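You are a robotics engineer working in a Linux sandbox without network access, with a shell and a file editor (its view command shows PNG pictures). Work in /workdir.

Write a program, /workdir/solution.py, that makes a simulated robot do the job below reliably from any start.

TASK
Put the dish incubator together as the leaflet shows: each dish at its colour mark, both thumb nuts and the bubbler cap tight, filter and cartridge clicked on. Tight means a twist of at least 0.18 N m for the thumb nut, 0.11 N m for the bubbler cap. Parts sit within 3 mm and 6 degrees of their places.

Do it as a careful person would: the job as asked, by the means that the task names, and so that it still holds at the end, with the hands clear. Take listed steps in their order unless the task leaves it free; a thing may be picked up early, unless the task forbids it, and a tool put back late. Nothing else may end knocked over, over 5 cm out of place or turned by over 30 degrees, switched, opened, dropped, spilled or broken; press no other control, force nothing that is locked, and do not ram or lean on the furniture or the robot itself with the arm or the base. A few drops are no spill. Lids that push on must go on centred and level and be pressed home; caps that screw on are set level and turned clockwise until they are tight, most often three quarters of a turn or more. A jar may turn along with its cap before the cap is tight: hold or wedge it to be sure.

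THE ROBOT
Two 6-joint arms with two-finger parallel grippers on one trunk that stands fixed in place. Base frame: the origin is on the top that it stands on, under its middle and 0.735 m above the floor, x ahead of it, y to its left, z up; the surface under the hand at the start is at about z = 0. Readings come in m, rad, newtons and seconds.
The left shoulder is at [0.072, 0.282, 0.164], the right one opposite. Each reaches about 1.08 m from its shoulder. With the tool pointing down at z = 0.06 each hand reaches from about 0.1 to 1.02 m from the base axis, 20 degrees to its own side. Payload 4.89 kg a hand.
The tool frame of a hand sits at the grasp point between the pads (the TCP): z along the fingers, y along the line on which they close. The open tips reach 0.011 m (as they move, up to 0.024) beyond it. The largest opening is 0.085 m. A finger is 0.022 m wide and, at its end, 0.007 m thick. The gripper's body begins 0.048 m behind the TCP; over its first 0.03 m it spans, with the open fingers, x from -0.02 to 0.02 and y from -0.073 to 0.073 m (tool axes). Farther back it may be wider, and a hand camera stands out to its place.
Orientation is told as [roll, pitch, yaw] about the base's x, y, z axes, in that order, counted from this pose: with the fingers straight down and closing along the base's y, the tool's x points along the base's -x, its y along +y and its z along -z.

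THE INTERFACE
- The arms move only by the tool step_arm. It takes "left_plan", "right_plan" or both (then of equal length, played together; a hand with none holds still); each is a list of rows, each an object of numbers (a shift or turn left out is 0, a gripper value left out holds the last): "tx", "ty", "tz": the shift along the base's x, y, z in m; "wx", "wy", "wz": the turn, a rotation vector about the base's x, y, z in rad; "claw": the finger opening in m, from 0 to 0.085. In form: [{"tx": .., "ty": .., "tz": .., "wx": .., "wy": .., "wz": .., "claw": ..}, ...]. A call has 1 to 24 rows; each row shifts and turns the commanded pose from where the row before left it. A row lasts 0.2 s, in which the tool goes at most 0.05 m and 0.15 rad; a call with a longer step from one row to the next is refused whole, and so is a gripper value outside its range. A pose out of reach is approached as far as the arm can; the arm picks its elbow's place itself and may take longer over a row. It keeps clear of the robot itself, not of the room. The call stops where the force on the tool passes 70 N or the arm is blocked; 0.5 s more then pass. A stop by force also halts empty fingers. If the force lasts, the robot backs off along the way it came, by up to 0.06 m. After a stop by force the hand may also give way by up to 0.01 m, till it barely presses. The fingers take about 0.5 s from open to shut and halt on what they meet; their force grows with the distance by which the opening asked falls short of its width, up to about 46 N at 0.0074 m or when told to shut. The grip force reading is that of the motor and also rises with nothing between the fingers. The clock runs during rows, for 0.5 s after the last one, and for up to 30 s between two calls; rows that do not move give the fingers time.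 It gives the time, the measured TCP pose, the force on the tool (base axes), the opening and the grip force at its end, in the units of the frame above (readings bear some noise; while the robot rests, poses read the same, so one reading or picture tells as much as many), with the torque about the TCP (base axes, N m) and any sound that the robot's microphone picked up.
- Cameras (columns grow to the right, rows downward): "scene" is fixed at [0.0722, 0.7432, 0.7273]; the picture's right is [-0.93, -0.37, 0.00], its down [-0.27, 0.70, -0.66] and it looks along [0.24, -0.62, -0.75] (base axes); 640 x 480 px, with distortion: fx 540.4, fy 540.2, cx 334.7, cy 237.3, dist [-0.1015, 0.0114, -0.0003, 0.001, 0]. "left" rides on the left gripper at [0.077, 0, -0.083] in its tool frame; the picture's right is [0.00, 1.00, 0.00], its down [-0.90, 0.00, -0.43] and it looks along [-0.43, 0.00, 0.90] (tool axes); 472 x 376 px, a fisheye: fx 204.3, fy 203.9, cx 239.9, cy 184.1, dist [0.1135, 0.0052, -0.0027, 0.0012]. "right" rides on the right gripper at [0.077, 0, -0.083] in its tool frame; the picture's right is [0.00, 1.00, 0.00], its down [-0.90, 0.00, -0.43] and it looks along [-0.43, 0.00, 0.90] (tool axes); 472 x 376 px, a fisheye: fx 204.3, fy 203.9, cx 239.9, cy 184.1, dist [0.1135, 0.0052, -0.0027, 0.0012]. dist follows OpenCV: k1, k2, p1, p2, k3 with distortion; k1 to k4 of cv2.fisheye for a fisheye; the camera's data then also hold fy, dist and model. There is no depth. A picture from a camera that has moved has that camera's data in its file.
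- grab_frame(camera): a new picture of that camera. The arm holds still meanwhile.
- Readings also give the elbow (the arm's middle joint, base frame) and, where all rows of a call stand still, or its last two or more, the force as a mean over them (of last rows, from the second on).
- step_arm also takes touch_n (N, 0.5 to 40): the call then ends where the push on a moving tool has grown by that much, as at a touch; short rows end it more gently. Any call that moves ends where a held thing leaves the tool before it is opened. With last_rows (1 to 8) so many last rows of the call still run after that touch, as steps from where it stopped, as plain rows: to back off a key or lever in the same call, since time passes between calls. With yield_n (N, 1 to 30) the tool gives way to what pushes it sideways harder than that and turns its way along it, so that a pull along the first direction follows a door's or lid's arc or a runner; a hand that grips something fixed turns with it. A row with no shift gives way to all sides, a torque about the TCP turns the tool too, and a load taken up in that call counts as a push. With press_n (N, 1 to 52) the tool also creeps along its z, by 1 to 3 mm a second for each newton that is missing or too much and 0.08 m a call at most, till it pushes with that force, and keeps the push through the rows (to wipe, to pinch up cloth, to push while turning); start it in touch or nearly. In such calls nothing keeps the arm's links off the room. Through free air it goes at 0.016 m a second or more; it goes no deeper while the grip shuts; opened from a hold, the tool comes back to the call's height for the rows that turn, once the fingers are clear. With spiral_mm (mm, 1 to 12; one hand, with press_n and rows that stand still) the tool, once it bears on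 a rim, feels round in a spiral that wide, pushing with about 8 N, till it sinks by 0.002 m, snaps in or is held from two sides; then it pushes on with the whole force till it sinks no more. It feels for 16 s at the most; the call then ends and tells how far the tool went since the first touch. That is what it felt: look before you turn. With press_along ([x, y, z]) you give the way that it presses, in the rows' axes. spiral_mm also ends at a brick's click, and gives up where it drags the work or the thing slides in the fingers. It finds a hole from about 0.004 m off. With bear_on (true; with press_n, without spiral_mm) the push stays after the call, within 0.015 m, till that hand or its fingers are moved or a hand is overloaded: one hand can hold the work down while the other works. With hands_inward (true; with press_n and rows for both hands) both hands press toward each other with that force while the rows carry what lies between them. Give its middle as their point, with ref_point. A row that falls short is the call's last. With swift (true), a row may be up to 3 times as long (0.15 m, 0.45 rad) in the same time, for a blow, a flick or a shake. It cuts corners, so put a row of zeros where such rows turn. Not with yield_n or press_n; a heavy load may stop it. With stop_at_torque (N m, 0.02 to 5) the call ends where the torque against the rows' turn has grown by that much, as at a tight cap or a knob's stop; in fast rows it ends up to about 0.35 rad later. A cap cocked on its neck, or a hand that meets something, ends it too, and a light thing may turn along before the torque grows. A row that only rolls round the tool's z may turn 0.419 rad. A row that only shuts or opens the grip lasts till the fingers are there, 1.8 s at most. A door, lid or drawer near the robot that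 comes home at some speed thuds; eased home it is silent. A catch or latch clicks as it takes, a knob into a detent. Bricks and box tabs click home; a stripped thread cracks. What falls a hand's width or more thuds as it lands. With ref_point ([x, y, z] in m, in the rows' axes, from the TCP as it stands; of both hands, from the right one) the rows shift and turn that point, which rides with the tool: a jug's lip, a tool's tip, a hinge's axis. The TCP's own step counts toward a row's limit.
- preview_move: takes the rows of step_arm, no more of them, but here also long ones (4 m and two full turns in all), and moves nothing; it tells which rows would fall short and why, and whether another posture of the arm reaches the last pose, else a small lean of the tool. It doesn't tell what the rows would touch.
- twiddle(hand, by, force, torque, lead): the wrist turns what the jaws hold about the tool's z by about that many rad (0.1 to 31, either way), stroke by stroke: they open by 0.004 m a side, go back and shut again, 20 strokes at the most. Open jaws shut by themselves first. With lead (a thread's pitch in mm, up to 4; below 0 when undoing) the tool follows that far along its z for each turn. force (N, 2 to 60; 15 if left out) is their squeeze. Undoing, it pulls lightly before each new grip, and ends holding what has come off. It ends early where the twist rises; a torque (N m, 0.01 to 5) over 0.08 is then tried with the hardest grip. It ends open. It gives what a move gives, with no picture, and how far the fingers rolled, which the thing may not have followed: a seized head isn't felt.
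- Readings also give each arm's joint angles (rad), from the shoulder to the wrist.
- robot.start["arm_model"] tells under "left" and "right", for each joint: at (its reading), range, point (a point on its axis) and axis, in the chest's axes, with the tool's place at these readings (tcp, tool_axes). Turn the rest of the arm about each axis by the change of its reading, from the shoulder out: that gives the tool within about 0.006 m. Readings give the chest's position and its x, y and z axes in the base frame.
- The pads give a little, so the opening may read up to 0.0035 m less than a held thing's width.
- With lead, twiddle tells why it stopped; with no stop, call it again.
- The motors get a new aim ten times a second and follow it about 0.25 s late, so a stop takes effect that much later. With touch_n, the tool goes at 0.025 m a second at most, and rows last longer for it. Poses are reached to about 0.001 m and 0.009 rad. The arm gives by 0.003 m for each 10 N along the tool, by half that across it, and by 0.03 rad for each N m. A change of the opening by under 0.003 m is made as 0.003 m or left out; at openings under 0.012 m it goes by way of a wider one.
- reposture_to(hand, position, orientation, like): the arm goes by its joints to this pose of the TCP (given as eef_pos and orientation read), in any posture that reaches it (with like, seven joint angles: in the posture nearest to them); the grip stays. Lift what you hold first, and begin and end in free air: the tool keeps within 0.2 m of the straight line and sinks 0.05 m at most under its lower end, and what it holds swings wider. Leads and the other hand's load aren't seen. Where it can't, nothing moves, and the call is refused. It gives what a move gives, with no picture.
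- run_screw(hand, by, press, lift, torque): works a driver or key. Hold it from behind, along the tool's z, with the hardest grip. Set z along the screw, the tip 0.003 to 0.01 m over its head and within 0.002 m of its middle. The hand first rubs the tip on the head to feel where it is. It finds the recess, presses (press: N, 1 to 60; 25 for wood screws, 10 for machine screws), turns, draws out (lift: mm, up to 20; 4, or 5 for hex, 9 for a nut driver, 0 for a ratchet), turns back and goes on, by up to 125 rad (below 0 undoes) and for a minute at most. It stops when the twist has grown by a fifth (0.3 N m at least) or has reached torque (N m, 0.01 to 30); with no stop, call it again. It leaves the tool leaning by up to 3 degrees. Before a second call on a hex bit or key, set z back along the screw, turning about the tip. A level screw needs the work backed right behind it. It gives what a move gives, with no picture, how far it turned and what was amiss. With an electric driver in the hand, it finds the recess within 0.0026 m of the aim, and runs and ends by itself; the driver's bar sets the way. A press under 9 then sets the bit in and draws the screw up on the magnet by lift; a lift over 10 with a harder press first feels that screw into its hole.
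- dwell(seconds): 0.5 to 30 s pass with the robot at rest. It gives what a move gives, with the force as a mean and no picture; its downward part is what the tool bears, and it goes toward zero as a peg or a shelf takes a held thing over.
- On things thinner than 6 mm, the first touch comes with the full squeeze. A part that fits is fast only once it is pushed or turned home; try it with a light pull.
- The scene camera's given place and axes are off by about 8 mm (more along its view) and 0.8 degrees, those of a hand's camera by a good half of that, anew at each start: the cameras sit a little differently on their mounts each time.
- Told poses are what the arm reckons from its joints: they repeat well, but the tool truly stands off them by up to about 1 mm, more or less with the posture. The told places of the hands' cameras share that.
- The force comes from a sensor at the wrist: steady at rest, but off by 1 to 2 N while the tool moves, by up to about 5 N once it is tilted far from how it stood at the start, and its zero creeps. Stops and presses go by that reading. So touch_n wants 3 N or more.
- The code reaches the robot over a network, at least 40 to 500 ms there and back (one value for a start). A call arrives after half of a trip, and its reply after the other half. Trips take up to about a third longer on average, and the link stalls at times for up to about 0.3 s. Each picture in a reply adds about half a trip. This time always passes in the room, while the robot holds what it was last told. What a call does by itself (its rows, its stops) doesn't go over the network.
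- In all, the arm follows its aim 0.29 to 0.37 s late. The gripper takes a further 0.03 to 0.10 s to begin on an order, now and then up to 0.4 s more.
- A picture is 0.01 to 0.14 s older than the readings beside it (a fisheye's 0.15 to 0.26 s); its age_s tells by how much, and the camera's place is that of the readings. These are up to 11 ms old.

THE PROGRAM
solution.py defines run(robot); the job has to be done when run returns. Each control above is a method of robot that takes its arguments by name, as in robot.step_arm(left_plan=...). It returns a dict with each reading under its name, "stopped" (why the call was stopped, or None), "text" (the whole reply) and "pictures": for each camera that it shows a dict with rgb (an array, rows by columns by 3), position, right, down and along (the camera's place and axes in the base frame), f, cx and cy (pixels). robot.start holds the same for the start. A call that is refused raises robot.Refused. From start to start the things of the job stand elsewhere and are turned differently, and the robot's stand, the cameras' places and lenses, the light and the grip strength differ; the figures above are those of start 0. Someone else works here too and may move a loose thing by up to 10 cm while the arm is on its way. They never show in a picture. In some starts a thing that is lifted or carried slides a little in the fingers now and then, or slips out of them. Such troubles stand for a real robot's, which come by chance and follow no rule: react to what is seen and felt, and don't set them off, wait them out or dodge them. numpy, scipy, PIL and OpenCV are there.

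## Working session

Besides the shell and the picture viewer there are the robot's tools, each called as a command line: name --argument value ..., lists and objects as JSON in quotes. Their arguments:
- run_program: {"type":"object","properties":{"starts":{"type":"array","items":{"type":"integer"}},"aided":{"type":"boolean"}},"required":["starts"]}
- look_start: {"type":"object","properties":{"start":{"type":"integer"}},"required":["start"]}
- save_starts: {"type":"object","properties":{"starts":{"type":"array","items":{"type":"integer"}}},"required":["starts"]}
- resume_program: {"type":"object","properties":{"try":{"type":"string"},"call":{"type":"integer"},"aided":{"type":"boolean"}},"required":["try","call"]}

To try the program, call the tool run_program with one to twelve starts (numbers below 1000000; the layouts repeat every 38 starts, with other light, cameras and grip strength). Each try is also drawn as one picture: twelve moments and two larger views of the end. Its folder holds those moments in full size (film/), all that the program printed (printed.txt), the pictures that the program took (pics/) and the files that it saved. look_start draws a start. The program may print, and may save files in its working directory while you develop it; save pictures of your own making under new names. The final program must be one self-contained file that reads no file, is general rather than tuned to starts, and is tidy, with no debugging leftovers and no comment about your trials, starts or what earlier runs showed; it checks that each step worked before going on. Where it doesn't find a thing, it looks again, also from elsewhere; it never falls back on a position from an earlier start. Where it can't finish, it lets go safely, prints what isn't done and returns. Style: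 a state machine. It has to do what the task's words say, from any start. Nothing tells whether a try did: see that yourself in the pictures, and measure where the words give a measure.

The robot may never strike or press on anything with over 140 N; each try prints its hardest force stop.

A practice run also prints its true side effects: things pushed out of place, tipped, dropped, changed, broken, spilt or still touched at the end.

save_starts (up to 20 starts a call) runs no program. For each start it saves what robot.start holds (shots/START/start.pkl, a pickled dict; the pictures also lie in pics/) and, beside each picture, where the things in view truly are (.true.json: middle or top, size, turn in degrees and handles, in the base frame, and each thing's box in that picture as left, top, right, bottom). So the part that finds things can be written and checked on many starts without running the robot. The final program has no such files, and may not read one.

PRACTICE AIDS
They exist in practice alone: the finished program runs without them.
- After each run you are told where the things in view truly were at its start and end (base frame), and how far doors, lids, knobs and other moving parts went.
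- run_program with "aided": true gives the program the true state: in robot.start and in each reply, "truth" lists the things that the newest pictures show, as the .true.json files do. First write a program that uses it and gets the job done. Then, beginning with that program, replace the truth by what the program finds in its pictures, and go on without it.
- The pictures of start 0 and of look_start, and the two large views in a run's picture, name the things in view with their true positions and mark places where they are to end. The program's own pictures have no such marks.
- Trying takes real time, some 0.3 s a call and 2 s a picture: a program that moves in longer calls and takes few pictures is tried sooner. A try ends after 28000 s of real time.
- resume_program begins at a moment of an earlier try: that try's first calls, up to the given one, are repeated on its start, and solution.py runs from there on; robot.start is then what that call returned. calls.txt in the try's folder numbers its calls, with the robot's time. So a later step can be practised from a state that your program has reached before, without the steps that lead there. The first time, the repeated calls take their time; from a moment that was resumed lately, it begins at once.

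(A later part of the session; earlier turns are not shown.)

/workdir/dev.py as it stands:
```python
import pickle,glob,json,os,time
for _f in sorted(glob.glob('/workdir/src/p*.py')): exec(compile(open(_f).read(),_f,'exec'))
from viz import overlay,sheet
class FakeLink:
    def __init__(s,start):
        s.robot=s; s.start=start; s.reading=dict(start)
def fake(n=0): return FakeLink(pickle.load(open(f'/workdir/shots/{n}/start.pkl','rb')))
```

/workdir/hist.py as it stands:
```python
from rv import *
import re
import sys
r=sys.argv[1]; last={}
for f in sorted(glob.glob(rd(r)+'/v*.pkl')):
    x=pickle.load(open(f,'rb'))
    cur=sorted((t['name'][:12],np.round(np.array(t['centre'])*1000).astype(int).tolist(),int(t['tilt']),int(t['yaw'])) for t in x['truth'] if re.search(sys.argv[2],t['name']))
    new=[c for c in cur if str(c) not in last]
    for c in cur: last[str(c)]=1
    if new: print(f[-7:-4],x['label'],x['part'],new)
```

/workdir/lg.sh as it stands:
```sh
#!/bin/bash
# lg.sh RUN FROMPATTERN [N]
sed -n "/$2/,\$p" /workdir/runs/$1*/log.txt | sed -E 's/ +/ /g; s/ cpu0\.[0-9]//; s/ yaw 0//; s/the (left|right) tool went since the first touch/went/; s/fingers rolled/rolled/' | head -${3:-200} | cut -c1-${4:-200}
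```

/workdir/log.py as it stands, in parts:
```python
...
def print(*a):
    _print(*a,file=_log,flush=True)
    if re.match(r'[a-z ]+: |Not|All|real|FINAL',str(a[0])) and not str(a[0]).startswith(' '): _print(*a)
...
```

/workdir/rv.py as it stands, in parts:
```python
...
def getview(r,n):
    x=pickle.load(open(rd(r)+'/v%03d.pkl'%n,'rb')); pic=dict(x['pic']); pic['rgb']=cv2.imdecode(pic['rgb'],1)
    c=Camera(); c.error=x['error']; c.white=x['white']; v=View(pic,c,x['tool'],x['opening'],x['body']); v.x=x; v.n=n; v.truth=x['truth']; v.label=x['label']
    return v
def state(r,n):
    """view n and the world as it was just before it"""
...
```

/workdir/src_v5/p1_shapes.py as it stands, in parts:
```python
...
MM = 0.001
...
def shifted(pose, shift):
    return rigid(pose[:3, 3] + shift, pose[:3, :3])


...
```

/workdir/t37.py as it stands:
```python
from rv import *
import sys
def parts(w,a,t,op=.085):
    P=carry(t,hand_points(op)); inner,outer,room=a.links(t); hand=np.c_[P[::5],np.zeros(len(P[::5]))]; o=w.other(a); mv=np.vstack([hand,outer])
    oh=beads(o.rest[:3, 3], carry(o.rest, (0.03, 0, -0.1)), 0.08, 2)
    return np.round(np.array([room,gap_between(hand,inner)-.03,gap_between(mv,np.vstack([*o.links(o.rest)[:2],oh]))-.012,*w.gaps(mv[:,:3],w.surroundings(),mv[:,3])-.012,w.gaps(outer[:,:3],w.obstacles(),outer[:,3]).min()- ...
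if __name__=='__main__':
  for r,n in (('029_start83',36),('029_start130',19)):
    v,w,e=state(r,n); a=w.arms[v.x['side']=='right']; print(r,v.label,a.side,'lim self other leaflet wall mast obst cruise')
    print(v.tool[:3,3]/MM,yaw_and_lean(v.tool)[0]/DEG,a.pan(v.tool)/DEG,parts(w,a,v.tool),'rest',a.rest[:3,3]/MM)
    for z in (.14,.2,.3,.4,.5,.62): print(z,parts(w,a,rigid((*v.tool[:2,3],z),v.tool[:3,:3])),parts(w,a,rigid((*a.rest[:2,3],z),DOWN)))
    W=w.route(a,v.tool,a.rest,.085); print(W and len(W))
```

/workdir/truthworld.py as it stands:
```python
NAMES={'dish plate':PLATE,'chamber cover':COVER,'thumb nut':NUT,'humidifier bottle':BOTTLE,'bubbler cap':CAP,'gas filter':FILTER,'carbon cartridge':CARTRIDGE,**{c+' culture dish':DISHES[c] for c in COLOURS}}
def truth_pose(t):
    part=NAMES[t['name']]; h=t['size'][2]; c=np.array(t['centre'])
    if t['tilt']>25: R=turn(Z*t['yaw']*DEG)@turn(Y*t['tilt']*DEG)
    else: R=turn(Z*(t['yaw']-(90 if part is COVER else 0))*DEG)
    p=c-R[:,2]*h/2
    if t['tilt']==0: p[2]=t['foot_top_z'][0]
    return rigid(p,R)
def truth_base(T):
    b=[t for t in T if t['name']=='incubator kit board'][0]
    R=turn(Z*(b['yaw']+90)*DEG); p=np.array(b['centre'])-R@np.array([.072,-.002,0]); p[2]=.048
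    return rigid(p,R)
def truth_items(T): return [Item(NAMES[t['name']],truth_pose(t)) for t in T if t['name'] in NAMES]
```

run_program --starts '[134,135,136,137,138,139,140,143,145,147,148,150]' --aided true

```text
start 134: the program ran to its end; ended at 1257 s after 366 calls; force stops 0; side effects: none; picture: runs/030_start134/film.png
truly, at the start (base frame, m): dish plate middle [0.304, 0.23, 0.015], turned -93.0 degrees; dish plate middle [0.259, 0.365, 0.015], turned -115.0 degrees; blue culture dish middle [0.212, -0.23, 0.015], turned 76.0 degrees; red culture dish middle [0.342, -0.17, 0.015], turned 48.0 degrees; green culture dish middle [0.341, -0.286, 0.015], turned -39.0 degrees; yellow culture dish middle [0.251, -0.163, 0.015], turned 129.0 degrees; chamber cover middle [0.512, 0.322, 0.037], turned 25.0 degrees; humidifier bottle middle [0.424, -0.095, 0.042], turned -26.0 degrees; thumb nut middle [0.197, -0.306, 0.015], turned -62.0 degrees; thumb nut middle [0.292, -0.336, 0.015], turned 96.0 degrees; bubbler cap middle [0.365, -0.352, 0.025], turned -161.0 degrees; gas filter middle [0.407, -0.227, 0.024], turned -146.0 degrees; carbon cartridge middle [0.468, -0.211, 0.021], turned 133.0 degrees; incubator leaflet middle [0.627, -0.008, 0.133], turned -96.0 degrees; incubator kit board middle [0.359, 0.018, 0.023], turned -96.0 degrees; incubator base middle [0.287, 0.025, 0.055], turned -96.0 degrees
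truly, at the end (base frame, m): dish plate middle [0.296, 0.121, 0.055], turned -95.0 degrees; dish plate middle [0.288, 0.034, 0.055], turned -95.0 degrees; blue culture dish middle [0.322, 0.118, 0.064], turned 103.0 degrees; red culture dish middle [0.313, 0.032, 0.064], turned 22.0 degrees; green culture dish middle [0.27, 0.123, 0.064], turned 35.0 degrees; yellow culture dish middle [0.263, 0.037, 0.064], turned 29.0 degrees; chamber cover middle [0.292, 0.076, 0.077], turned -96.0 degrees; humidifier bottle middle [0.309, -0.066, 0.082], turned -5.0 degrees; thumb nut middle [0.336, 0.073, 0.093], turned 18.0 degrees; thumb nut middle [0.249, 0.082, 0.093], turned 85.0 degrees; bubbler cap middle [0.309, -0.066, 0.099], turned -38.0 degrees; gas filter middle [0.309, -0.066, 0.137], turned -108.0 degrees; carbon cartridge middle [0.238, -0.068, 0.077], turned 114.0 degrees
All done.
real 3168 s, calls 366, pictures 64

start 135: the program ran to its end; ended at 1213 s after 404 calls; force stops 0; side effects: none; picture: runs/030_start135/film.png
truly, at the start (base frame, m): dish plate middle [0.16, 0.146, 0.013], turned 97.0 degrees; dish plate middle [0.176, 0.276, 0.015], turned 172.0 degrees; blue culture dish middle [0.268, -0.286, 0.015], turned -84.0 degrees; red culture dish middle [0.327, -0.206, 0.015], turned 152.0 degrees; green culture dish middle [0.333, -0.279, 0.015], turned -84.0 degrees; yellow culture dish middle [0.238, -0.217, 0.015], turned -160.0 degrees; chamber cover middle [0.387, 0.235, 0.037], turned -84.0 degrees; humidifier bottle middle [0.424, 0.06, 0.042], turned 53.0 degrees; thumb nut middle [0.291, -0.399, 0.015], turned 28.0 degrees; thumb nut middle [0.381, -0.373, 0.015], turned 109.0 degrees; bubbler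 cap middle [0.513, -0.307, 0.025], turned -70.0 degrees; gas filter middle [0.39, -0.253, 0.024], turned 163.0 degrees; carbon cartridge middle [0.483, -0.221, 0.021], turned -158.0 degrees; incubator leaflet middle [0.613, 0.009, 0.133], turned -84.0 degrees; incubator kit board middle [0.345, -0.021, 0.023], turned -84.0 degrees; incubator base middle [0.273, -0.029, 0.055], turned -84.0 degrees
truly, at the end (base frame, m): dish plate middle [0.272, -0.021, 0.055], turned 96.0 degrees; dish plate middle [0.261, 0.065, 0.055], turned -83.0 degrees; blue culture dish middle [0.288, 0.069, 0.064], turned -13.0 degrees; red culture dish middle [0.298, -0.018, 0.064], turned 106.0 degrees; green culture dish middle [0.235, 0.062, 0.064], turned -81.0 degrees; yellow culture dish middle [0.245, -0.024, 0.064], turned 103.0 degrees; chamber cover middle [0.266, 0.023, 0.077], turned -84.0 degrees; humidifier bottle middle [0.314, -0.115, 0.082], turned 7.0 degrees; thumb nut middle [0.311, 0.028, 0.093], turned 32.0 degrees; thumb nut middle [0.223, 0.017, 0.093], turned 94.0 degrees; bubbler cap middle [0.314, -0.115, 0.099], turned -24.0 degrees; gas filter middle [0.314, -0.115, 0.137], turned -111.0 degrees; carbon cartridge middle [0.245, -0.131, 0.077], turned 165.0 degrees
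green dish: the right hand did not get where it was sent: stopped in row 7 (right hand): the held thing left the tool; the commanded pose is now the measured one
thumb nut: it is no longer where it was seen
All done.
real 3189 s, calls 404, pictures 71

start 136: the program ran to its end; ended at 1265 s after 396 calls; force stops 0; side effects: none; picture: runs/030_start136/film.png
truly, at the start (base frame, m): dish plate middle [0.399, -0.031, 0.015], turned -77.0 degrees; dish plate middle [0.394, 0.164, 0.015], turned 27.0 degrees; blue culture dish middle [0.276, -0.292, 0.015], turned -77.0 degrees; red culture dish middle [0.325, -0.214, 0.015], turned -77.0 degrees; green culture dish middle [0.339, -0.277, 0.015], turned -77.0 degrees; yellow culture dish middle [0.236, -0.224, 0.015], turned -110.0 degrees; chamber cover middle [0.351, 0.324, 0.037], turned 44.0 degrees; humidifier bottle middle [0.4, -0.337, 0.042], turned 22.0 degrees; thumb nut middle [0.307, -0.34, 0.015], turned -48.0 degrees; thumb nut middle [0.354, -0.342, 0.015], turned -77.0 degrees; bubbler cap middle [0.525, -0.324, 0.025], turned 16.0 degrees; gas filter middle [0.405, -0.262, 0.024], turned -77.0 degrees; carbon cartridge middle [0.492, -0.211, 0.021], turned -38.0 degrees; incubator leaflet middle [0.585, 0.04, 0.133], turned -77.0 degrees; incubator kit board middle [0.322, -0.02, 0.023], turned -77.0 degrees
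truly, at the end (base frame, m): dish plate middle [0.23, 0.057, 0.055], turned -77.0 degrees; dish plate middle [0.248, -0.027, 0.055], turned 103.0 degrees; blue culture dish middle [0.255, 0.062, 0.064], turned 21.0 degrees; red culture dish middle [0.273, -0.021, 0.064], turned -124.0 degrees; green culture dish middle [0.204, 0.051, 0.064], turned -5.0 degrees; yellow culture dish middle [0.224, -0.033, 0.064], turned 147.0 degrees; chamber cover middle [0.24, 0.015, 0.077], turned -77.0 degrees; humidifier bottle middle [0.301, -0.116, 0.082], turned 13.0 degrees; thumb nut middle [0.197, 0.005, 0.093], turned -57.0 degrees; thumb nut middle [0.283, 0.025, 0.093], turned -49.0 degrees; bubbler cap middle [0.301, -0.116, 0.099], turned -116.0 degrees; gas filter middle [0.301, -0.116, 0.137], turned -47.0 degrees; carbon cartridge middle [0.234, -0.14, 0.077], turned -48.0 degrees
thumb nut: it is no longer where it was seen
thumb nut: it is no longer where it was seen
All done.
real 3425 s, calls 396, pictures 68

start 137: the program ran to its end; ended at 1250 s after 400 calls; force stops 0; side effects: none; picture: runs/030_start137/film.png
truly, at the start (base frame, m): dish plate middle [0.398, -0.031, 0.015], turned -9.0 degrees; dish plate middle [0.242, 0.368, 0.015], turned 129.0 degrees; blue culture dish middle [0.212, -0.21, 0.015], turned -91.0 degrees; red culture dish middle [0.278, -0.146, 0.015], turned -91.0 degrees; green culture dish middle [0.299, -0.242, 0.015], turned 81.0 degrees; yellow culture dish middle [0.213, -0.145, 0.015], turned -91.0 degrees; chamber cover middle [0.394, 0.293, 0.037], turned -91.0 degrees; humidifier bottle middle [0.414, 0.148, 0.042], turned 150.0 degrees; thumb nut middle [0.186, -0.268, 0.015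], turned -31.0 degrees; thumb nut middle [0.303, -0.294, 0.015], turned 160.0 degrees; bubbler cap middle [0.427, -0.265, 0.025], turned -148.0 degrees; gas filter middle [0.364, -0.227, 0.024], turned 4.0 degrees; carbon cartridge middle [0.417, -0.213, 0.037], turned -91.0 degrees; incubator leaflet middle [0.59, 0.04, 0.133], turned -91.0 degrees; incubator kit board middle [0.321, 0.044, 0.023], turned -91.0 degrees
truly, at the end (base frame, m): dish plate middle [0.248, 0.054, 0.055], turned -90.0 degrees; dish plate middle [0.249, 0.14, 0.055], turned 90.0 degrees; blue culture dish middle [0.275, 0.14, 0.064], turned -47.0 degrees; red culture dish middle [0.274, 0.053, 0.064], turned -96.0 degrees; green culture dish middle [0.223, 0.139, 0.064], turned 58.0 degrees; yellow culture dish middle [0.222, 0.054, 0.064], turned 169.0 degrees; chamber cover middle [0.248, 0.097, 0.077], turned 89.0 degrees; humidifier bottle middle [0.277, -0.045, 0.082], turned 90.0 degrees; thumb nut middle [0.293, 0.096, 0.093], turned 118.0 degrees; thumb nut middle [0.205, 0.097, 0.093], turned -174.0 degrees; bubbler cap middle [0.277, -0.045, 0.099], turned 104.0 degrees; gas filter middle [0.277, -0.045, 0.137], turned 78.0 degrees; carbon cartridge middle [0.207, -0.053, 0.077], turned -48.0 degrees
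dish plate: the right hand did not get where it was sent: stopped in row 7 (right hand): the held thing left the tool; the commanded pose is now the measured one
All done.
real 3336 s, calls 400, pictures 69

start 138: the program ran to its end; ended at 1194 s after 418 calls; force stops 0; side effects: none; picture: runs/030_start138/film.png
truly, at the start (base frame, m): dish plate middle [0.226, 0.229, 0.015], turned -88.0 degrees; dish plate middle [0.203, 0.376, 0.015], turned 63.0 degrees; blue culture dish middle [0.286, -0.221, 0.015], turned -84.0 degrees; red culture dish middle [0.383, -0.139, 0.015], turned -51.0 degrees; green culture dish middle [0.351, -0.213, 0.015], turned -84.0 degrees; yellow culture dish middle [0.273, -0.148, 0.015], turned 53.0 degrees; chamber cover middle [0.432, 0.361, 0.037], turned 174.0 degrees; humidifier bottle middle [0.419, 0.052, 0.042], turned -14.0 degrees; thumb nut middle [0.318, -0.314, 0.015], turned 32.0 degrees; thumb nut middle [0.396, -0.296, 0.015], turned 108.0 degrees; bubbler cap middle [0.509, -0.306, 0.025], turned 6.0 degrees; gas filter middle [0.435, -0.213, 0.024], turned 138.0 degrees; carbon cartridge middle [0.528, -0.151, 0.021], turned 88.0 degrees; incubator leaflet middle [0.63, 0.075, 0.133], turned -84.0 degrees; incubator kit board middle [0.362, 0.045, 0.023], turned -84.0 degrees
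truly, at the end (base frame, m): dish plate middle [0.278, 0.131, 0.055], turned -83.0 degrees; dish plate middle [0.288, 0.046, 0.055], turned -83.0 degrees; blue culture dish middle [0.304, 0.133, 0.064], turned -22.0 degrees; red culture dish middle [0.314, 0.048, 0.064], turned -79.0 degrees; green culture dish middle [0.252, 0.128, 0.064], turned -65.0 degrees; yellow culture dish middle [0.262, 0.043, 0.064], turned -58.0 degrees; chamber cover middle [0.285, 0.088, 0.077], turned 97.0 degrees; humidifier bottle middle [0.331, -0.05, 0.082], turned 7.0 degrees; thumb nut middle [0.328, 0.093, 0.093], turned 66.0 degrees; thumb nut middle [0.24, 0.083, 0.093], turned 139.0 degrees; bubbler cap middle [0.331, -0.05, 0.099], turned 138.0 degrees; gas filter middle [0.331, -0.05, 0.137], turned -158.0 degrees; carbon cartridge middle [0.262, -0.066, 0.077], turned -160.0 degrees
cartridge: the right hand did not get where it was sent: stopped in row 7 (right hand): the held thing left the tool; the commanded pose is now the measured one
All done.
real 3186 s, calls 418, pictures 71

start 139: the program ran to its end; ended at 1254 s after 394 calls; force stops 0; side effects: none; picture: runs/030_start139/film.png
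truly, at the start (base frame, m): dish plate middle [0.409, -0.078, 0.015], turned -128.0 degrees; dish plate middle [0.198, 0.217, 0.015], turned -139.0 degrees; blue culture dish middle [0.203, -0.255, 0.015], turned -93.0 degrees; red culture dish middle [0.271, -0.193, 0.015], turned -93.0 degrees; green culture dish middle [0.268, -0.258, 0.015], turned -93.0 degrees; yellow culture dish middle [0.206, -0.19, 0.015], turned -93.0 degrees; chamber cover middle [0.465, 0.308, 0.037], turned -26.0 degrees; humidifier bottle middle [0.451, -0.19, 0.042], turned 11.0 degrees; thumb nut middle [0.211, -0.362, 0.015], turned 45.0 degrees; thumb nut middle [0.271, -0.375, 0.015], turned -170.0 degrees; bubbler cap middle [0.338, -0.307, 0.025], turned 84.0 degrees; gas filter middle [0.345, -0.237, 0.024], turned -133.0 degrees; carbon cartridge middle [0.454, -0.256, 0.021], turned 110.0 degrees; incubator leaflet middle [0.59, -0.018, 0.133], turned -93.0 degrees; incubator kit board middle [0.32, -0.005, 0.023], turned -93.0 degrees; incubator base middle [0.249, -0.002, 0.055], turned -93.0 degrees
truly, at the end (base frame, m): dish plate middle [0.249, 0.008, 0.055], turned -93.0 degrees; dish plate middle [0.253, 0.094, 0.055], turned 87.0 degrees; blue culture dish middle [0.279, 0.092, 0.064], turned -76.0 degrees; red culture dish middle [0.275, 0.007, 0.064], turned -91.0 degrees; green culture dish middle [0.228, 0.096, 0.064], turned -75.0 degrees; yellow culture dish middle [0.224, 0.009, 0.064], turned 162.0 degrees; chamber cover middle [0.251, 0.05, 0.077], turned -93.0 degrees; humidifier bottle middle [0.274, -0.093, 0.082], turned -3.0 degrees; thumb nut middle [0.295, 0.049, 0.093], turned 104.0 degrees; thumb nut middle [0.207, 0.053, 0.093], turned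 -150.0 degrees; bubbler cap middle [0.274, -0.093, 0.099], turned 124.0 degrees; gas filter middle [0.274, -0.093, 0.137], turned -144.0 degrees; carbon cartridge middle [0.204, -0.097, 0.078], turned 95.0 degrees
cover: the left hand did not get where it was sent: stopped in row 5 (left hand): the held thing left the tool; the commanded pose is now the measured one
All done.
real 3233 s, calls 394, pictures 69

start 140: the program ran to its end; ended at 1413 s after 466 calls; force stops 0; side effects: none; picture: runs/030_start140/film.png
truly, at the start (base frame, m): dish plate middle [0.224, 0.242, 0.015], turned -6.0 degrees; dish plate middle [0.275, 0.372, 0.015], turned -178.0 degrees; blue culture dish middle [0.213, -0.227, 0.015], turned -95.0 degrees; red culture dish middle [0.287, -0.183, 0.015], turned -96.0 degrees; green culture dish middle [0.231, -0.29, 0.015], turned -3.0 degrees; yellow culture dish middle [0.223, -0.176, 0.015], turned -96.0 degrees; chamber cover middle [0.47, 0.337, 0.037], turned -108.0 degrees; humidifier bottle middle [0.392, -0.005, 0.042], turned -174.0 degrees; thumb nut middle [0.182, -0.347, 0.015], turned -62.0 degrees; thumb nut middle [0.299, -0.338, 0.015], turned -63.0 degrees; bubbler cap middle [0.387, -0.375, 0.025], turned 143.0 degrees; gas filter middle [0.358, -0.229, 0.024], turned -109.0 degrees; carbon cartridge middle [0.391, -0.289, 0.021], turned -72.0 degrees; incubator leaflet middle [0.616, -0.029, 0.133], turned -96.0 degrees; incubator kit board middle [0.348, 0.001, 0.023], turned -96.0 degrees; incubator base middle [0.277, 0.009, 0.055], turned -96.0 degrees
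truly, at the end (base frame, m): dish plate middle [0.287, 0.103, 0.055], turned -96.0 degrees; dish plate middle [0.278, 0.017, 0.055], turned 84.0 degrees; blue culture dish middle [0.313, 0.1, 0.064], turned -79.0 degrees; red culture dish middle [0.305, 0.014, 0.064], turned -103.0 degrees; green culture dish middle [0.261, 0.105, 0.064], turned 2.0 degrees; yellow culture dish middle [0.252, 0.02, 0.064], turned 157.0 degrees; chamber cover middle [0.282, 0.06, 0.077], turned 84.0 degrees; humidifier bottle middle [0.297, -0.083, 0.082], turned -97.0 degrees; thumb nut middle [0.238, 0.065, 0.093], turned 2.0 degrees; thumb nut middle [0.326, 0.056, 0.093], turned -32.0 degrees; bubbler cap middle [0.297, -0.083, 0.099], turned 10.0 degrees; gas filter middle [0.297, -0.083, 0.137], turned -168.0 degrees; carbon cartridge middle [0.226, -0.084, 0.077], turned -166.0 degrees
thumb nut: the fingers did not close on it
bottle: the fingers did not close on it
bubbler cap: the right hand did not get where it was sent: stopped in row 23 (right hand): the held thing left the tool; the commanded pose is now the measured one
All done.
real 3502 s, calls 466, pictures 79

start 143: the program ran to its end; ended at 461 s after 272 calls; force stops 0; side effects: none; picture: runs/030_start143/film.png
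truly, at the start (base frame, m): dish plate middle [0.268, 0.182, 0.015], turned 96.0 degrees; dish plate middle [0.194, 0.345, 0.015], turned -29.0 degrees; blue culture dish middle [0.188, -0.262, 0.015], turned -89.0 degrees; red culture dish middle [0.252, -0.196, 0.015], turned -89.0 degrees; green culture dish middle [0.253, -0.261, 0.015], turned -89.0 degrees; yellow culture dish middle [0.187, -0.197, 0.015], turned -89.0 degrees; chamber cover middle [0.396, 0.323, 0.037], turned 78.0 degrees; humidifier bottle middle [0.386, 0.143, 0.042], turned -155.0 degrees; thumb nut middle [0.201, -0.331, 0.016], turned 18.0 degrees; thumb nut middle [0.253, -0.368, 0.015], turned -9.0 degrees; bubbler cap middle [0.372, -0.353, 0.025], turned 133.0 degrees; gas filter middle [0.321, -0.261, 0.024], turned -89.0 degrees; carbon cartridge middle [0.401, -0.227, 0.021], turned 128.0 degrees; incubator leaflet middle [0.56, -0.003, 0.133], turned -89.0 degrees; incubator kit board middle [0.29, -0.006, 0.023], turned -89.0 degrees
truly, at the end (base frame, m): dish plate middle [0.217, 0.088, 0.055], turned 91.0 degrees; dish plate middle [0.194, 0.345, 0.015], turned -29.0 degrees; blue culture dish middle [0.188, -0.262, 0.015], turned -89.0 degrees; red culture dish middle [0.252, -0.196, 0.015], turned -89.0 degrees; green culture dish middle [0.253, -0.261, 0.015], turned -89.0 degrees; yellow culture dish middle [0.187, -0.197, 0.015], turned -89.0 degrees; chamber cover middle [0.396, 0.323, 0.037], turned 78.0 degrees; humidifier bottle middle [0.386, 0.143, 0.042], turned -155.0 degrees; thumb nut middle [0.201, -0.331, 0.016], turned 18.0 degrees; thumb nut middle [0.253, -0.368, 0.015], turned -9.0 degrees; bubbler cap middle [0.372, -0.353, 0.025], turned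 133.0 degrees; gas filter middle [0.321, -0.261, 0.024], turned -89.0 degrees; carbon cartridge middle [0.401, -0.227, 0.021], turned 128.0 degrees
dish plate: the fingers did not close on it
dish plate: the fingers did not close on it
dish plate: neither hand can take it
dish plate: neither hand can take it
dish plate: the fingers did not close on it
dish plate: the fingers did not close on it
dish plate: the fingers did not close on it
Not done: dish plate, blue dish, red dish, green dish, yellow dish, cover, thumb nut, thumb nut, bottle, bubbler cap, gas filter, cartridge
real 1016 s, calls 272, pictures 32

start 145: the program ran to its end; ended at 1154 s after 386 calls; force stops 0; side effects: none; picture: runs/030_start145/film.png
truly, at the start (base frame, m): dish plate middle [0.283, 0.313, 0.015], turned 128.0 degrees; dish plate middle [0.495, 0.101, 0.015], turned 174.0 degrees; blue culture dish middle [0.224, -0.222, 0.015], turned -98.0 degrees; red culture dish middle [0.306, -0.158, 0.015], turned 104.0 degrees; green culture dish middle [0.289, -0.23, 0.015], turned -98.0 degrees; yellow culture dish middle [0.21, -0.165, 0.015], turned 86.0 degrees; chamber cover middle [0.498, 0.3, 0.037], turned 82.0 degrees; humidifier bottle middle [0.464, -0.093, 0.042], turned -128.0 degrees; thumb nut middle [0.218, -0.306, 0.015], turned -70.0 degrees; thumb nut middle [0.27, -0.31, 0.015], turned -15.0 degrees; bubbler cap middle [0.401, -0.334, 0.025], turned -146.0 degrees; gas filter middle [0.342, -0.268, 0.024], turned -139.0 degrees; carbon cartridge middle [0.451, -0.286, 0.021], turned -147.0 degrees; incubator leaflet middle [0.629, -0.018, 0.133], turned -98.0 degrees; incubator kit board middle [0.362, 0.017, 0.023], turned -98.0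 degrees; incubator base middle [0.29, 0.027, 0.055], turned -98.0 degrees
truly, at the end (base frame, m): dish plate middle [0.302, 0.121, 0.055], turned 83.0 degrees; dish plate middle [0.29, 0.036, 0.055], turned 82.0 degrees; blue culture dish middle [0.328, 0.118, 0.064], turned 44.0 degrees; red culture dish middle [0.317, 0.033, 0.064], turned 76.0 degrees; green culture dish middle [0.276, 0.124, 0.064], turned -76.0 degrees; yellow culture dish middle [0.264, 0.04, 0.064], turned 109.0 degrees; chamber cover middle [0.296, 0.079, 0.077], turned -98.0 degrees; humidifier bottle middle [0.308, -0.067, 0.082], turned -97.0 degrees; thumb nut middle [0.34, 0.073, 0.093], turned -73.0 degrees; thumb nut middle [0.253, 0.084, 0.093], turned 49.0 degrees; bubbler cap middle [0.308, -0.067, 0.099], turned -110.0 degrees; gas filter middle [0.308, -0.067, 0.137], turned -19.0 degrees; carbon cartridge middle [0.238, -0.065, 0.077], turned 133.0 degrees
cartridge: the fingers did not close on it
All done.
real 3117 s, calls 386, pictures 67

start 147: the program ran to its end; ended at 1064 s after 360 calls; force stops 0; side effects: none; picture: runs/030_start147/film.png
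truly, at the start (base frame, m): dish plate middle [0.216, 0.216, 0.015], turned 86.0 degrees; dish plate middle [0.272, 0.346, 0.015], turned 12.0 degrees; blue culture dish middle [0.282, -0.251, 0.015], turned -84.0 degrees; red culture dish middle [0.34, -0.179, 0.015], turned -84.0 degrees; green culture dish middle [0.349, -0.265, 0.015], turned -128.0 degrees; yellow culture dish middle [0.276, -0.186, 0.015], turned -84.0 degrees; chamber cover middle [0.422, 0.253, 0.037], turned 94.0 degrees; humidifier bottle middle [0.275, -0.37, 0.042], turned 44.0 degrees; thumb nut middle [0.289, -0.317, 0.015], turned -84.0 degrees; thumb nut middle [0.334, -0.33, 0.015], turned -77.0 degrees; bubbler cap middle [0.435, -0.325, 0.025], turned -59.0 degrees; gas filter middle [0.415, -0.197, 0.024], turned -169.0 degrees; carbon cartridge middle [0.52, -0.181, 0.021], turned -84.0 degrees; incubator leaflet middle [0.629, 0.041, 0.133], turned -84.0 degrees; incubator kit board middle [0.361, 0.014, 0.023], turned -84.0 degrees; incubator base middle [0.29, 0.006, 0.055], turned -84.0 degrees
truly, at the end (base frame, m): dish plate middle [0.279, 0.101, 0.055], turned 96.0 degrees; dish plate middle [0.288, 0.015, 0.055], turned -84.0 degrees; blue culture dish middle [0.304, 0.104, 0.064], turned 57.0 degrees; red culture dish middle [0.314, 0.019, 0.064], turned -105.0 degrees; green culture dish middle [0.252, 0.099, 0.064], turned -44.0 degrees; yellow culture dish middle [0.262, 0.013, 0.064], turned 180.0 degrees; chamber cover middle [0.284, 0.058, 0.077], turned 96.0 degrees; humidifier bottle middle [0.328, -0.08, 0.082], turned 6.0 degrees; thumb nut middle [0.327, 0.062, 0.093], turned -142.0 degrees; thumb nut middle [0.24, 0.053, 0.093], turned -70.0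 degrees; bubbler cap middle [0.328, -0.08, 0.099], turned -126.0 degrees; gas filter middle [0.328, -0.08, 0.137], turned 162.0 degrees; carbon cartridge middle [0.26, -0.095, 0.077], turned 128.0 degrees
All done.
real 2811 s, calls 360, pictures 64

start 148: the program ran to its end; ended at 1014 s after 335 calls; force stops 0; side effects: none; picture: runs/030_start148/film.png
truly, at the start (base frame, m): dish plate middle [0.4, 0.168, 0.015], turned 14.0 degrees; dish plate middle [0.143, 0.266, 0.015], turned -78.0 degrees; blue culture dish middle [0.235, -0.296, 0.015], turned -90.0 degrees; red culture dish middle [0.335, -0.209, 0.015], turned 38.0 degrees; green culture dish middle [0.318, -0.281, 0.015], turned -80.0 degrees; yellow culture dish middle [0.243, -0.228, 0.015], turned -80.0 degrees; chamber cover middle [0.357, 0.333, 0.037], turned 125.0 degrees; humidifier bottle middle [0.446, -0.129, 0.042], turned -159.0 degrees; thumb nut middle [0.258, -0.385, 0.015], turned 46.0 degrees; thumb nut middle [0.326, -0.386, 0.015], turned 5.0 degrees; bubbler cap middle [0.497, -0.36, 0.025], turned -162.0 degrees; gas filter middle [0.401, -0.223, 0.024], turned 170.0 degrees; carbon cartridge middle [0.488, -0.284, 0.021], turned -173.0 degrees; incubator leaflet middle [0.581, 0.022, 0.133], turned -80.0 degrees; incubator kit board middle [0.315, -0.023, 0.023], turned -80.0 degrees; incubator base middle [0.244, -0.035, 0.055], turned -80.0 degrees
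truly, at the end (base frame, m): dish plate middle [0.243, -0.027, 0.055], turned 101.0 degrees; dish plate middle [0.227, 0.058, 0.055], turned -80.0 degrees; blue culture dish middle [0.253, 0.063, 0.064], turned -54.0 degrees; red culture dish middle [0.269, -0.022, 0.064], turned 131.0 degrees; green culture dish middle [0.202, 0.054, 0.064], turned -34.0 degrees; yellow culture dish middle [0.218, -0.032, 0.064], turned 168.0 degrees; chamber cover middle [0.235, 0.016, 0.077], turned 101.0 degrees; humidifier bottle middle [0.289, -0.119, 0.082], turned -170.0 degrees; thumb nut middle [0.278, 0.023, 0.093], turned 2.0 degrees; thumb nut middle [0.192, 0.008, 0.093], turned 9.0 degrees; bubbler cap middle [0.581, -0.648, 0.017], turned 81.0 degrees; gas filter middle [0.401, -0.223, 0.024], turned 170.0 degrees; carbon cartridge middle [0.489, -0.286, 0.021], turned -82.0 degrees
thumb nut: the fingers did not close on it
bubbler cap: neither hand can take it
bubbler cap: neither hand can take it
bubbler cap: neither hand can take it
bubbler cap: neither hand can take it
bubbler cap: neither hand can take it
bubbler cap: neither hand can take it
bubbler cap: neither hand can take it
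Not done: bubbler cap, gas filter, cartridge
real 2500 s, calls 335, pictures 68

start 150: the program ran to its end; ended at 1160 s after 386 calls; force stops 0; side effects: none; picture: runs/030_start150/film.png
truly, at the start (base frame, m): dish plate middle [0.199, 0.219, 0.015], turned 89.0 degrees; dish plate middle [0.24, 0.34, 0.015], turned 177.0 degrees; blue culture dish middle [0.258, -0.231, 0.015], turned -85.0 degrees; red culture dish middle [0.317, -0.16, 0.015], turned -85.0 degrees; green culture dish middle [0.322, -0.225, 0.015], turned -85.0 degrees; yellow culture dish middle [0.252, -0.166, 0.015], turned -85.0 degrees; chamber cover middle [0.388, 0.288, 0.037], turned -85.0 degrees; humidifier bottle middle [0.435, -0.048, 0.042], turned -84.0 degrees; thumb nut middle [0.252, -0.286, 0.015], turned 33.0 degrees; thumb nut middle [0.319, -0.311, 0.015], turned -137.0 degrees; bubbler cap middle [0.386, -0.331, 0.025], turned 112.0 degrees; gas filter middle [0.39, -0.219, 0.024], turned -85.0 degrees; carbon cartridge middle [0.508, -0.238, 0.021], turned -98.0 degrees; incubator leaflet middle [0.609, 0.056, 0.133], turned -85.0 degrees; incubator kit board middle [0.34, 0.032, 0.023], turned -85.0 degrees; incubator base middle [0.268, 0.026, 0.055], turned -85.0 degrees
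truly, at the end (base frame, m): dish plate middle [0.259, 0.122, 0.055], turned -85.0 degrees; dish plate middle [0.267, 0.036, 0.055], turned 95.0 degrees; blue culture dish middle [0.285, 0.124, 0.064], turned -59.0 degrees; red culture dish middle [0.292, 0.038, 0.064], turned -122.0 degrees; green culture dish middle [0.234, 0.119, 0.064], turned -139.0 degrees; yellow culture dish middle [0.242, 0.033, 0.064], turned 162.0 degrees; chamber cover middle [0.263, 0.078, 0.077], turned -85.0 degrees; humidifier bottle middle [0.306, -0.06, 0.082], turned -85.0 degrees; thumb nut middle [0.307, 0.082, 0.093], turned 42.0 degrees; thumb nut middle [0.22, 0.074, 0.093], turned -170.0 degrees; bubbler cap middle [0.306, -0.06, 0.099], turned -78.0 degrees; gas filter middle [0.306, -0.06, 0.137], turned -49.0 degrees; carbon cartridge middle [0.237, -0.075, 0.077], turned -178.0 degrees
green dish: the fingers did not close on it
All done.
real 3053 s, calls 386, pictures 67
```

```bash
cd /workdir; for s in 140 143 145 148 150; do grep -B3 -A1 'did not close' runs/030_start$s/log.txt | grep -v '^--\|did not close\|recover' | sed -E 's/ +/ /g' | cut -c1-110; done; python3 hist.py 030_start148 cap; python3 hist.py 030_start143 plate; grep -h '^grip' runs/02[89]*/log.txt runs/030*/log.txt | sed -E 's/^grip +//; s/ +c[0-9]+ .* w / /; s/(red|green|blue|yellow) //' | python3 -c "
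import sys,collections,numpy as np
D=collections.defaultdict(list)
for l in sys.stdin: n,w=l.rsplit(' ',1); D[n].append(float(w))
for n in D: s=sorted(D[n]); print(n,len(s),s[:4],np.median(s),s[-6:])"
```

```text
plan thumb nut c184 v41 t412 r942 cpu1.0 left lean 15/15 gap 5.9/9.8 aside False
approach thumb nut c188 v41 t420 r957 cpu0.8 err[-0.2 0.2 -0. ] tilt 0/0 yaw 0
grip thumb nut c191 v42 t427 r967 cpu0.0 w 0.0
plan bottle c276 v52 t915 r2353 cpu0.3 left lean 0/0 gap 9.9/9.9 aside False
approach bottle c279 v52 t923 r2364 cpu2.6 err[-0.4 -0.2 -0. ] tilt 0/0 yaw -2
grip bottle c282 v53 t932 r2377 cpu0.0 w 0.0
plan dish plate c66 v15 t141 r437 cpu4.6 left lean 60/60 gap 6.8/7.8 aside True
approach dish plate c71 v15 t163 r457 cpu0.4 err[-0.2 0.5 -0.5] tilt 0/0 yaw -0
grip dish plate c74 v16 t169 r466 cpu0.0 w 0.0
plan dish plate c98 v18 t194 r531 cpu4.5 left lean 60/60 gap 6.8/7.8 aside True
approach dish plate c102 v18 t214 r549 cpu0.4 err[-0. 0.6 -0.5] tilt 0/0 yaw -0
grip dish plate c105 v19 t220 r559 cpu0.0 w 0.0
plan dish plate c202 v25 t324 r797 cpu4.1 left lean 60/60 gap 6.8/7.8 aside True
approach dish plate c206 v25 t343 r813 cpu0.4 err[-0.1 0.7 -0.5] tilt 0/0 yaw -0
grip dish plate c209 v26 t349 r821 cpu0.0 w 0.0
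plan dish plate c232 v28 t373 r880 cpu4.3 left lean 60/60 gap 6.8/7.8 aside True
approach dish plate c236 v28 t393 r898 cpu0.4 err[-0.1 0.5 -0.5] tilt 0/0 yaw -0
grip dish plate c239 v29 t400 r907 cpu0.0 w 0.0
plan dish plate c261 v31 t423 r966 cpu4.0 left lean 60/60 gap 6.8/7.8 aside True
approach dish plate c266 v31 t444 r986 cpu0.4 err[-0.2 0.5 -0.5] tilt 0/0 yaw -0
grip dish plate c269 v32 t450 r996 cpu0.0 w 0.0
give_up dish plate c269 v32 t450 r996 cpu0.0 
plan cartridge c345 v61 t1074 r2946 cpu0.7 right lean 30/60 gap 4.5/10.1 aside False
approach cartridge c348 v61 t1080 r2953 cpu0.7 err[ 0.4 -0.2 -0.2] tilt 90/90 yaw 0
grip cartridge c351 v62 t1087 r2966 cpu0.0 w 0.0
plan thumb nut c225 v45 t648 r1588 cpu0.8 right lean 0/0 gap 6.1/10.0 aside False
approach thumb nut c228 v45 t655 r1597 cpu0.6 err[-0.3 -0.6 -0. ] tilt 0/0 yaw 0
grip thumb nut c231 v46 t662 r1609 cpu0.0 w 0.0
plan green dish c115 v27 t243 r664 cpu1.5 right lean 0/0 gap 9.8/5.8 aside False
approach green dish c118 v27 t249 r671 cpu0.3 err[ 0.2 -0.4 -0. ] tilt 0/0 yaw 0
grip green dish c121 v28 t256 r684 cpu0.0 w 33.3
000 survey None [('bubbler cap', [497, -360, 25], 90, -162)]
012 deliver dish plate [('bubbler cap', [581, -648, 17], 90, 81)]
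000 survey None [('dish plate', [194, 345, 15], 0, -29), ('dish plate', [268, 182, 15], 0, 96)]
012 deliver dish plate [('dish plate', [218, 89, 83], 0, 91)]
013 check dish plate [('dish plate', [217, 88, 55], 0, 91)]
dish plate 86 [0.0, 0.0, 0.0, 0.0] 56.0 [56.2, 56.2, 56.2, 56.2, 75.9, 76.4]
dish 138 [32.3, 33.2, 33.2, 33.2] 36.7 [36.9, 36.9, 36.9, 37.0, 37.0, 37.0]
cover 32 [0.0, 11.8, 11.9, 11.9] 12.0 [12.1, 12.1, 12.1, 12.2, 12.2, 12.2]
thumb nut 63 [0.0, 0.0, 0.0, 25.1] 25.6 [26.0, 26.0, 26.0, 26.0, 26.1, 26.1]
bottle 32 [0.0, 33.8, 33.9, 33.9] 34.3 [34.5, 34.5, 34.5, 34.6, 34.8, 34.8]
bubbler cap 39 [5.5, 5.6, 5.7, 33.4] 34.0 [62.7, 62.8, 62.8, 62.9, 62.9, 62.9]
gas filter 27 [29.4, 29.5, 29.5, 29.5] 29.6 [30.0, 30.0, 30.0, 30.1, 30.1, 30.1]
cartridge 35 [0.0, 25.3, 25.5, 25.5] 25.6 [26.0, 26.1, 57.6, 57.8, 58.0, 58.0]
```

```bash
cd /workdir; python3 hist.py 030_start140 'nut|bottle' | head -5 | cut -c1-200; python3 hist.py 030_start145 cart | head -3;  python3 hist.py 030_start148 nut | head -4| cut -c1-200; python3 hist.py 030_start150 green | head -3; ./lg.sh 030_start143 'check' 24 200; RAW=1 python3 rv.py 030_start143 14 15; python3 - <<'E'
import cv2,glob,numpy as np
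a=cv2.imread('/workdir/view/a.png'); f=sorted(glob.glob('/workdir/runs/030_start143/film/*'));print(f[-8:]); b=cv2.imread([x for x in f if any(k in x for k in ('16','21','22','34','39','40','44','45')) and x.split('_')[-1][:2] in ('16','21','22','34','39','40','44','45')][0]); b=cv2.resize(b,(b.shape[1]*a.shape[0]//b.shape[0],a.shape[0])); cv2.imwrite('/workdir/view/a.png',np.hstack([a,b]))
E
```

```text
000 survey None [('humidifier b', [392, -5, 42], 0, -174), ('thumb nut', [182, -347, 15], 0, -62), ('thumb nut', [299, -338, 15], 0, -63)]
045 deliver thumb nut [('thumb nut', [327, 56, 134], 1, -20)]
046 check thumb nut [('thumb nut', [326, 56, 99], 0, -20)]
047 inspect thumb nut [('thumb nut', [327, 56, 93], 0, -32)]
049 deliver thumb nut [('thumb nut', [239, 66, 134], 0, 21)]
000 survey None [('carbon cartr', [451, -286, 21], 90, -147)]
012 deliver dish plate [('carbon cartr', [452, -288, 21], 90, -55)]
062 seek cartridge [('carbon cartr', [442, -174, 21], 90, -158)]
000 survey None [('thumb nut', [258, -385, 15], 0, 46), ('thumb nut', [326, -386, 15], 0, 5)]
042 deliver thumb nut [('thumb nut', [279, 24, 135], 0, 27)]
043 check thumb nut [('thumb nut', [279, 24, 99], 0, 27)]
044 inspect thumb nut [('thumb nut', [279, 23, 93], 0, 2)]
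000 survey None [('green cultur', [322, -225, 15], 0, -85)]
028 seek green dish [('green cultur', [329, -140, 15], 0, -84)]
031 deliver green dish [('green cultur', [234, 118, 94], 0, -139)]
check dish plate c48 v13 t129 r390 
inspect dish plate c52 v14 t136 r402 
plan dish plate c66 v15 t141 r437 cpu4.6 left lean 60/60 gap 6.8/7.8 aside True
approach dish plate c71 v15 t163 r457 err[-0.2 0.5 -0.5] tilt 0/0 yaw -0
grip dish plate c74 v16 t169 r466 w 0.0
dish plate: the fingers did not close on it
recover dish plate c76 v16 t173 r473 
seek dish plate c81 v16 t183 r490 
inspect dish plate c84 v17 t188 r498 
plan dish plate c98 v18 t194 r531 cpu4.5 left lean 60/60 gap 6.8/7.8 aside True
approach dish plate c102 v18 t214 r549 err[-0. 0.6 -0.5] tilt 0/0 yaw -0
grip dish plate c105 v19 t220 r559 w 0.0
dish plate: the fingers did not close on it
recover dish plate c107 v19 t224 r565 
seek dish plate c112 v19 t234 r583 
inspect dish plate c115 v20 t239 r592 
plan dish plate c146 v21 t244 r663 cpu11.7 
dish plate: neither hand can take it
recover dish plate c146 v21 t244 r663 
seek dish plate c149 v21 t274 r674 
inspect dish plate c152 v22 t278 r681 
plan dish plate c183 v23 t284 r748 cpu11.6 
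dish plate: neither hand can take it
recover dish plate c183 v23 t284 r748 
['/workdir/runs/030_start143/film/04_125s.png', '/workdir/runs/030_start143/film/05_149s.png', '/workdir/runs/030_start143/film/06_194s.png', '/workdir/runs/030_start143/film/07_231s.png', '/workdir/runs/030_start143/film/08_274s.png', '/workdir/runs/030_start143/film/09_324s.png', '/workdir/runs/030_start143/film/10_402s.png', '/workdir/runs/030_start143/film/11_461s.png']
```

View /workdir/view/a.png

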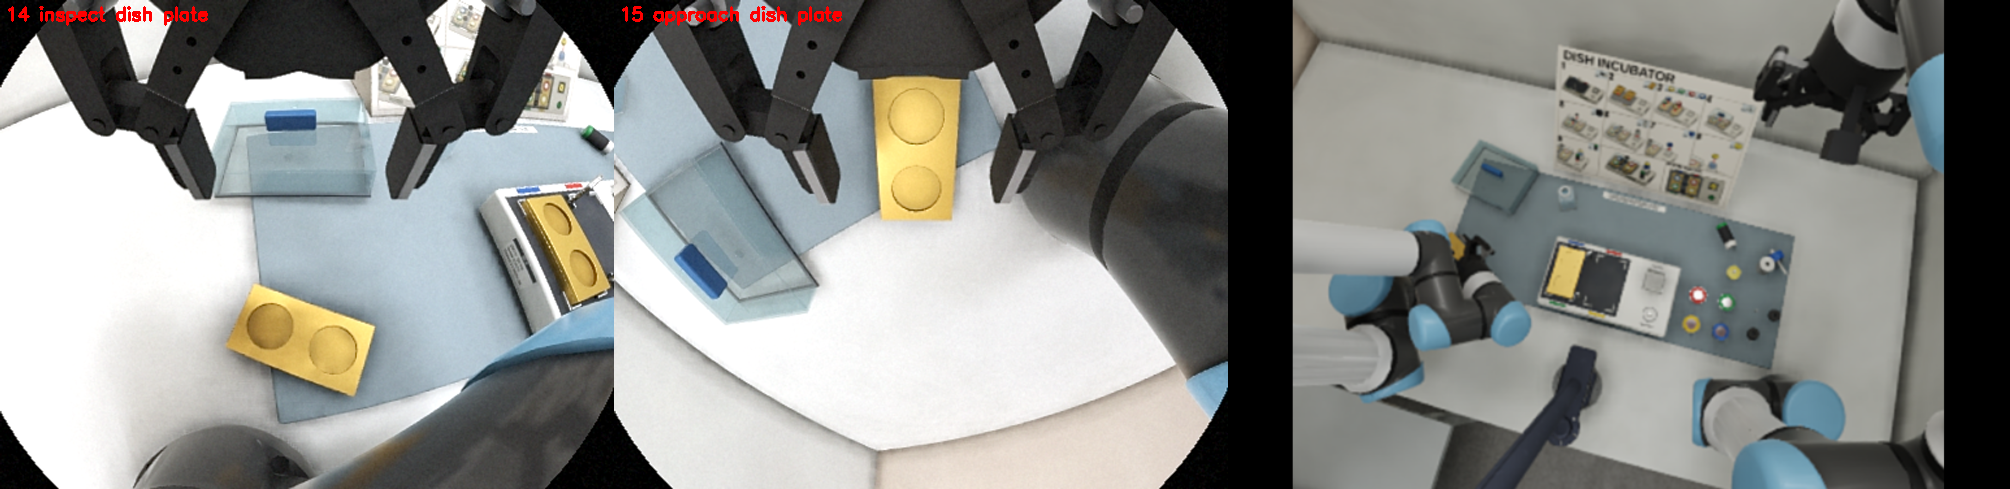

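```bash
cd /workdir; cat hist.py; python3 - <<'E'
from t37 import *
for r,ns,k in (('030_start140',(40,41,42,43,44),'nut'),('030_start140',(52,53,54,55),'bottle'),('030_start148',(45,46,47,48),'nut')):
    for n in ns:
        v=getview(r,n); print(r,n,v.label,v.x['side'],(v.tool[:3,3]/MM).round(),[(t['centre']) for t in v.truth if k in t['name']])
v,w,e=state('030_start143',15); a=w.arms[0]
for dz in (0,-.03,-.06): t=shifted(v.tool,dz*Z); print(t[:3,3]/MM,t[:3,2],parts(w,a,t))
E
sed -n '189,192p' runs/030_start140/calls.txt; sed -n '70,75p' runs/030_start143/calls.txt
```

```text
from rv import *
import re
import sys
r=sys.argv[1]; last={}
for f in sorted(glob.glob(rd(r)+'/v*.pkl')):
    x=pickle.load(open(f,'rb'))
    cur=sorted((t['name'][:12],np.round(np.array(t['centre'])*1000).astype(int).tolist(),int(t['tilt']),int(t['yaw'])) for t in x['truth'] if re.search(sys.argv[2],t['name']))
    new=[c for c in cur if str(c) not in last]
    for c in cur: last[str(c)]=1
    if new: print(f[-7:-4],x['label'],x['part'],new)
030_start140 40 inspect right [ 226. -309.  170.] [[0.182, -0.347, 0.015], [0.299, -0.338, 0.015]]
030_start140 41 approach left [ 183. -344.   98.] [[0.182, -0.347, 0.015], [0.299, -0.338, 0.015]]
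030_start140 42 seek right [ 226. -309.  220.] [[0.182, -0.347, 0.015], [0.299, -0.338, 0.015]]
030_start140 43 inspect right [ 351. -311.  140.] [[0.182, -0.347, 0.015], [0.299, -0.338, 0.015]]
030_start140 44 approach right [ 300. -338.   96.] [[0.182, -0.347, 0.015], [0.299, -0.338, 0.015]]
030_start140 52 approach left [392.  -5. 123.] [[0.392, -0.005, 0.042]]
030_start140 53 seek left [449.  -2. 220.] [[0.418, -0.063, 0.042]]
030_start140 54 inspect left [476. -64. 140.] [[0.418, -0.063, 0.042]]
030_start140 55 approach left [419. -64. 124.] [[0.418, -0.063, 0.042]]
030_start148 45 approach right [ 326. -386.   96.] [[0.279, 0.023, 0.093], [0.326, -0.386, 0.015]]
030_start148 46 seek right [ 381. -370.  221.] [[0.279, 0.023, 0.093], [0.359, -0.33, 0.015]]
030_start148 47 inspect right [ 408. -301.  140.] [[0.279, 0.023, 0.093], [0.359, -0.33, 0.015]]
030_start148 48 approach right [ 359. -331.   96.] [[0.279, 0.023, 0.093], [0.359, -0.33, 0.015]]
[188.8 334.1  91.2] [ 0.4  0.8 -0.5] [ 31.  -0. 307.  48.  48.  48.  45. -15.]
[188.8 334.1  61.2] [ 0.4  0.8 -0.5] [ 15.  -1. 305.  48.  48.  48.  45. -45.]
[188.8 334.1  31.2] [ 0.4  0.8 -0.5] [  4.  -1. 304.  48.  48.  48.  25. -75.]
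189 422.4 s step_arm
190 425.5 s step_arm
191 427.1 s step_arm
192 428.9 s step_arm
70 163.0 s step_arm
71 163.4 s grab_frame
72 165.4 s step_arm
73 167.1 s step_arm
74 169.3 s step_arm
75 171.4 s step_arm
```

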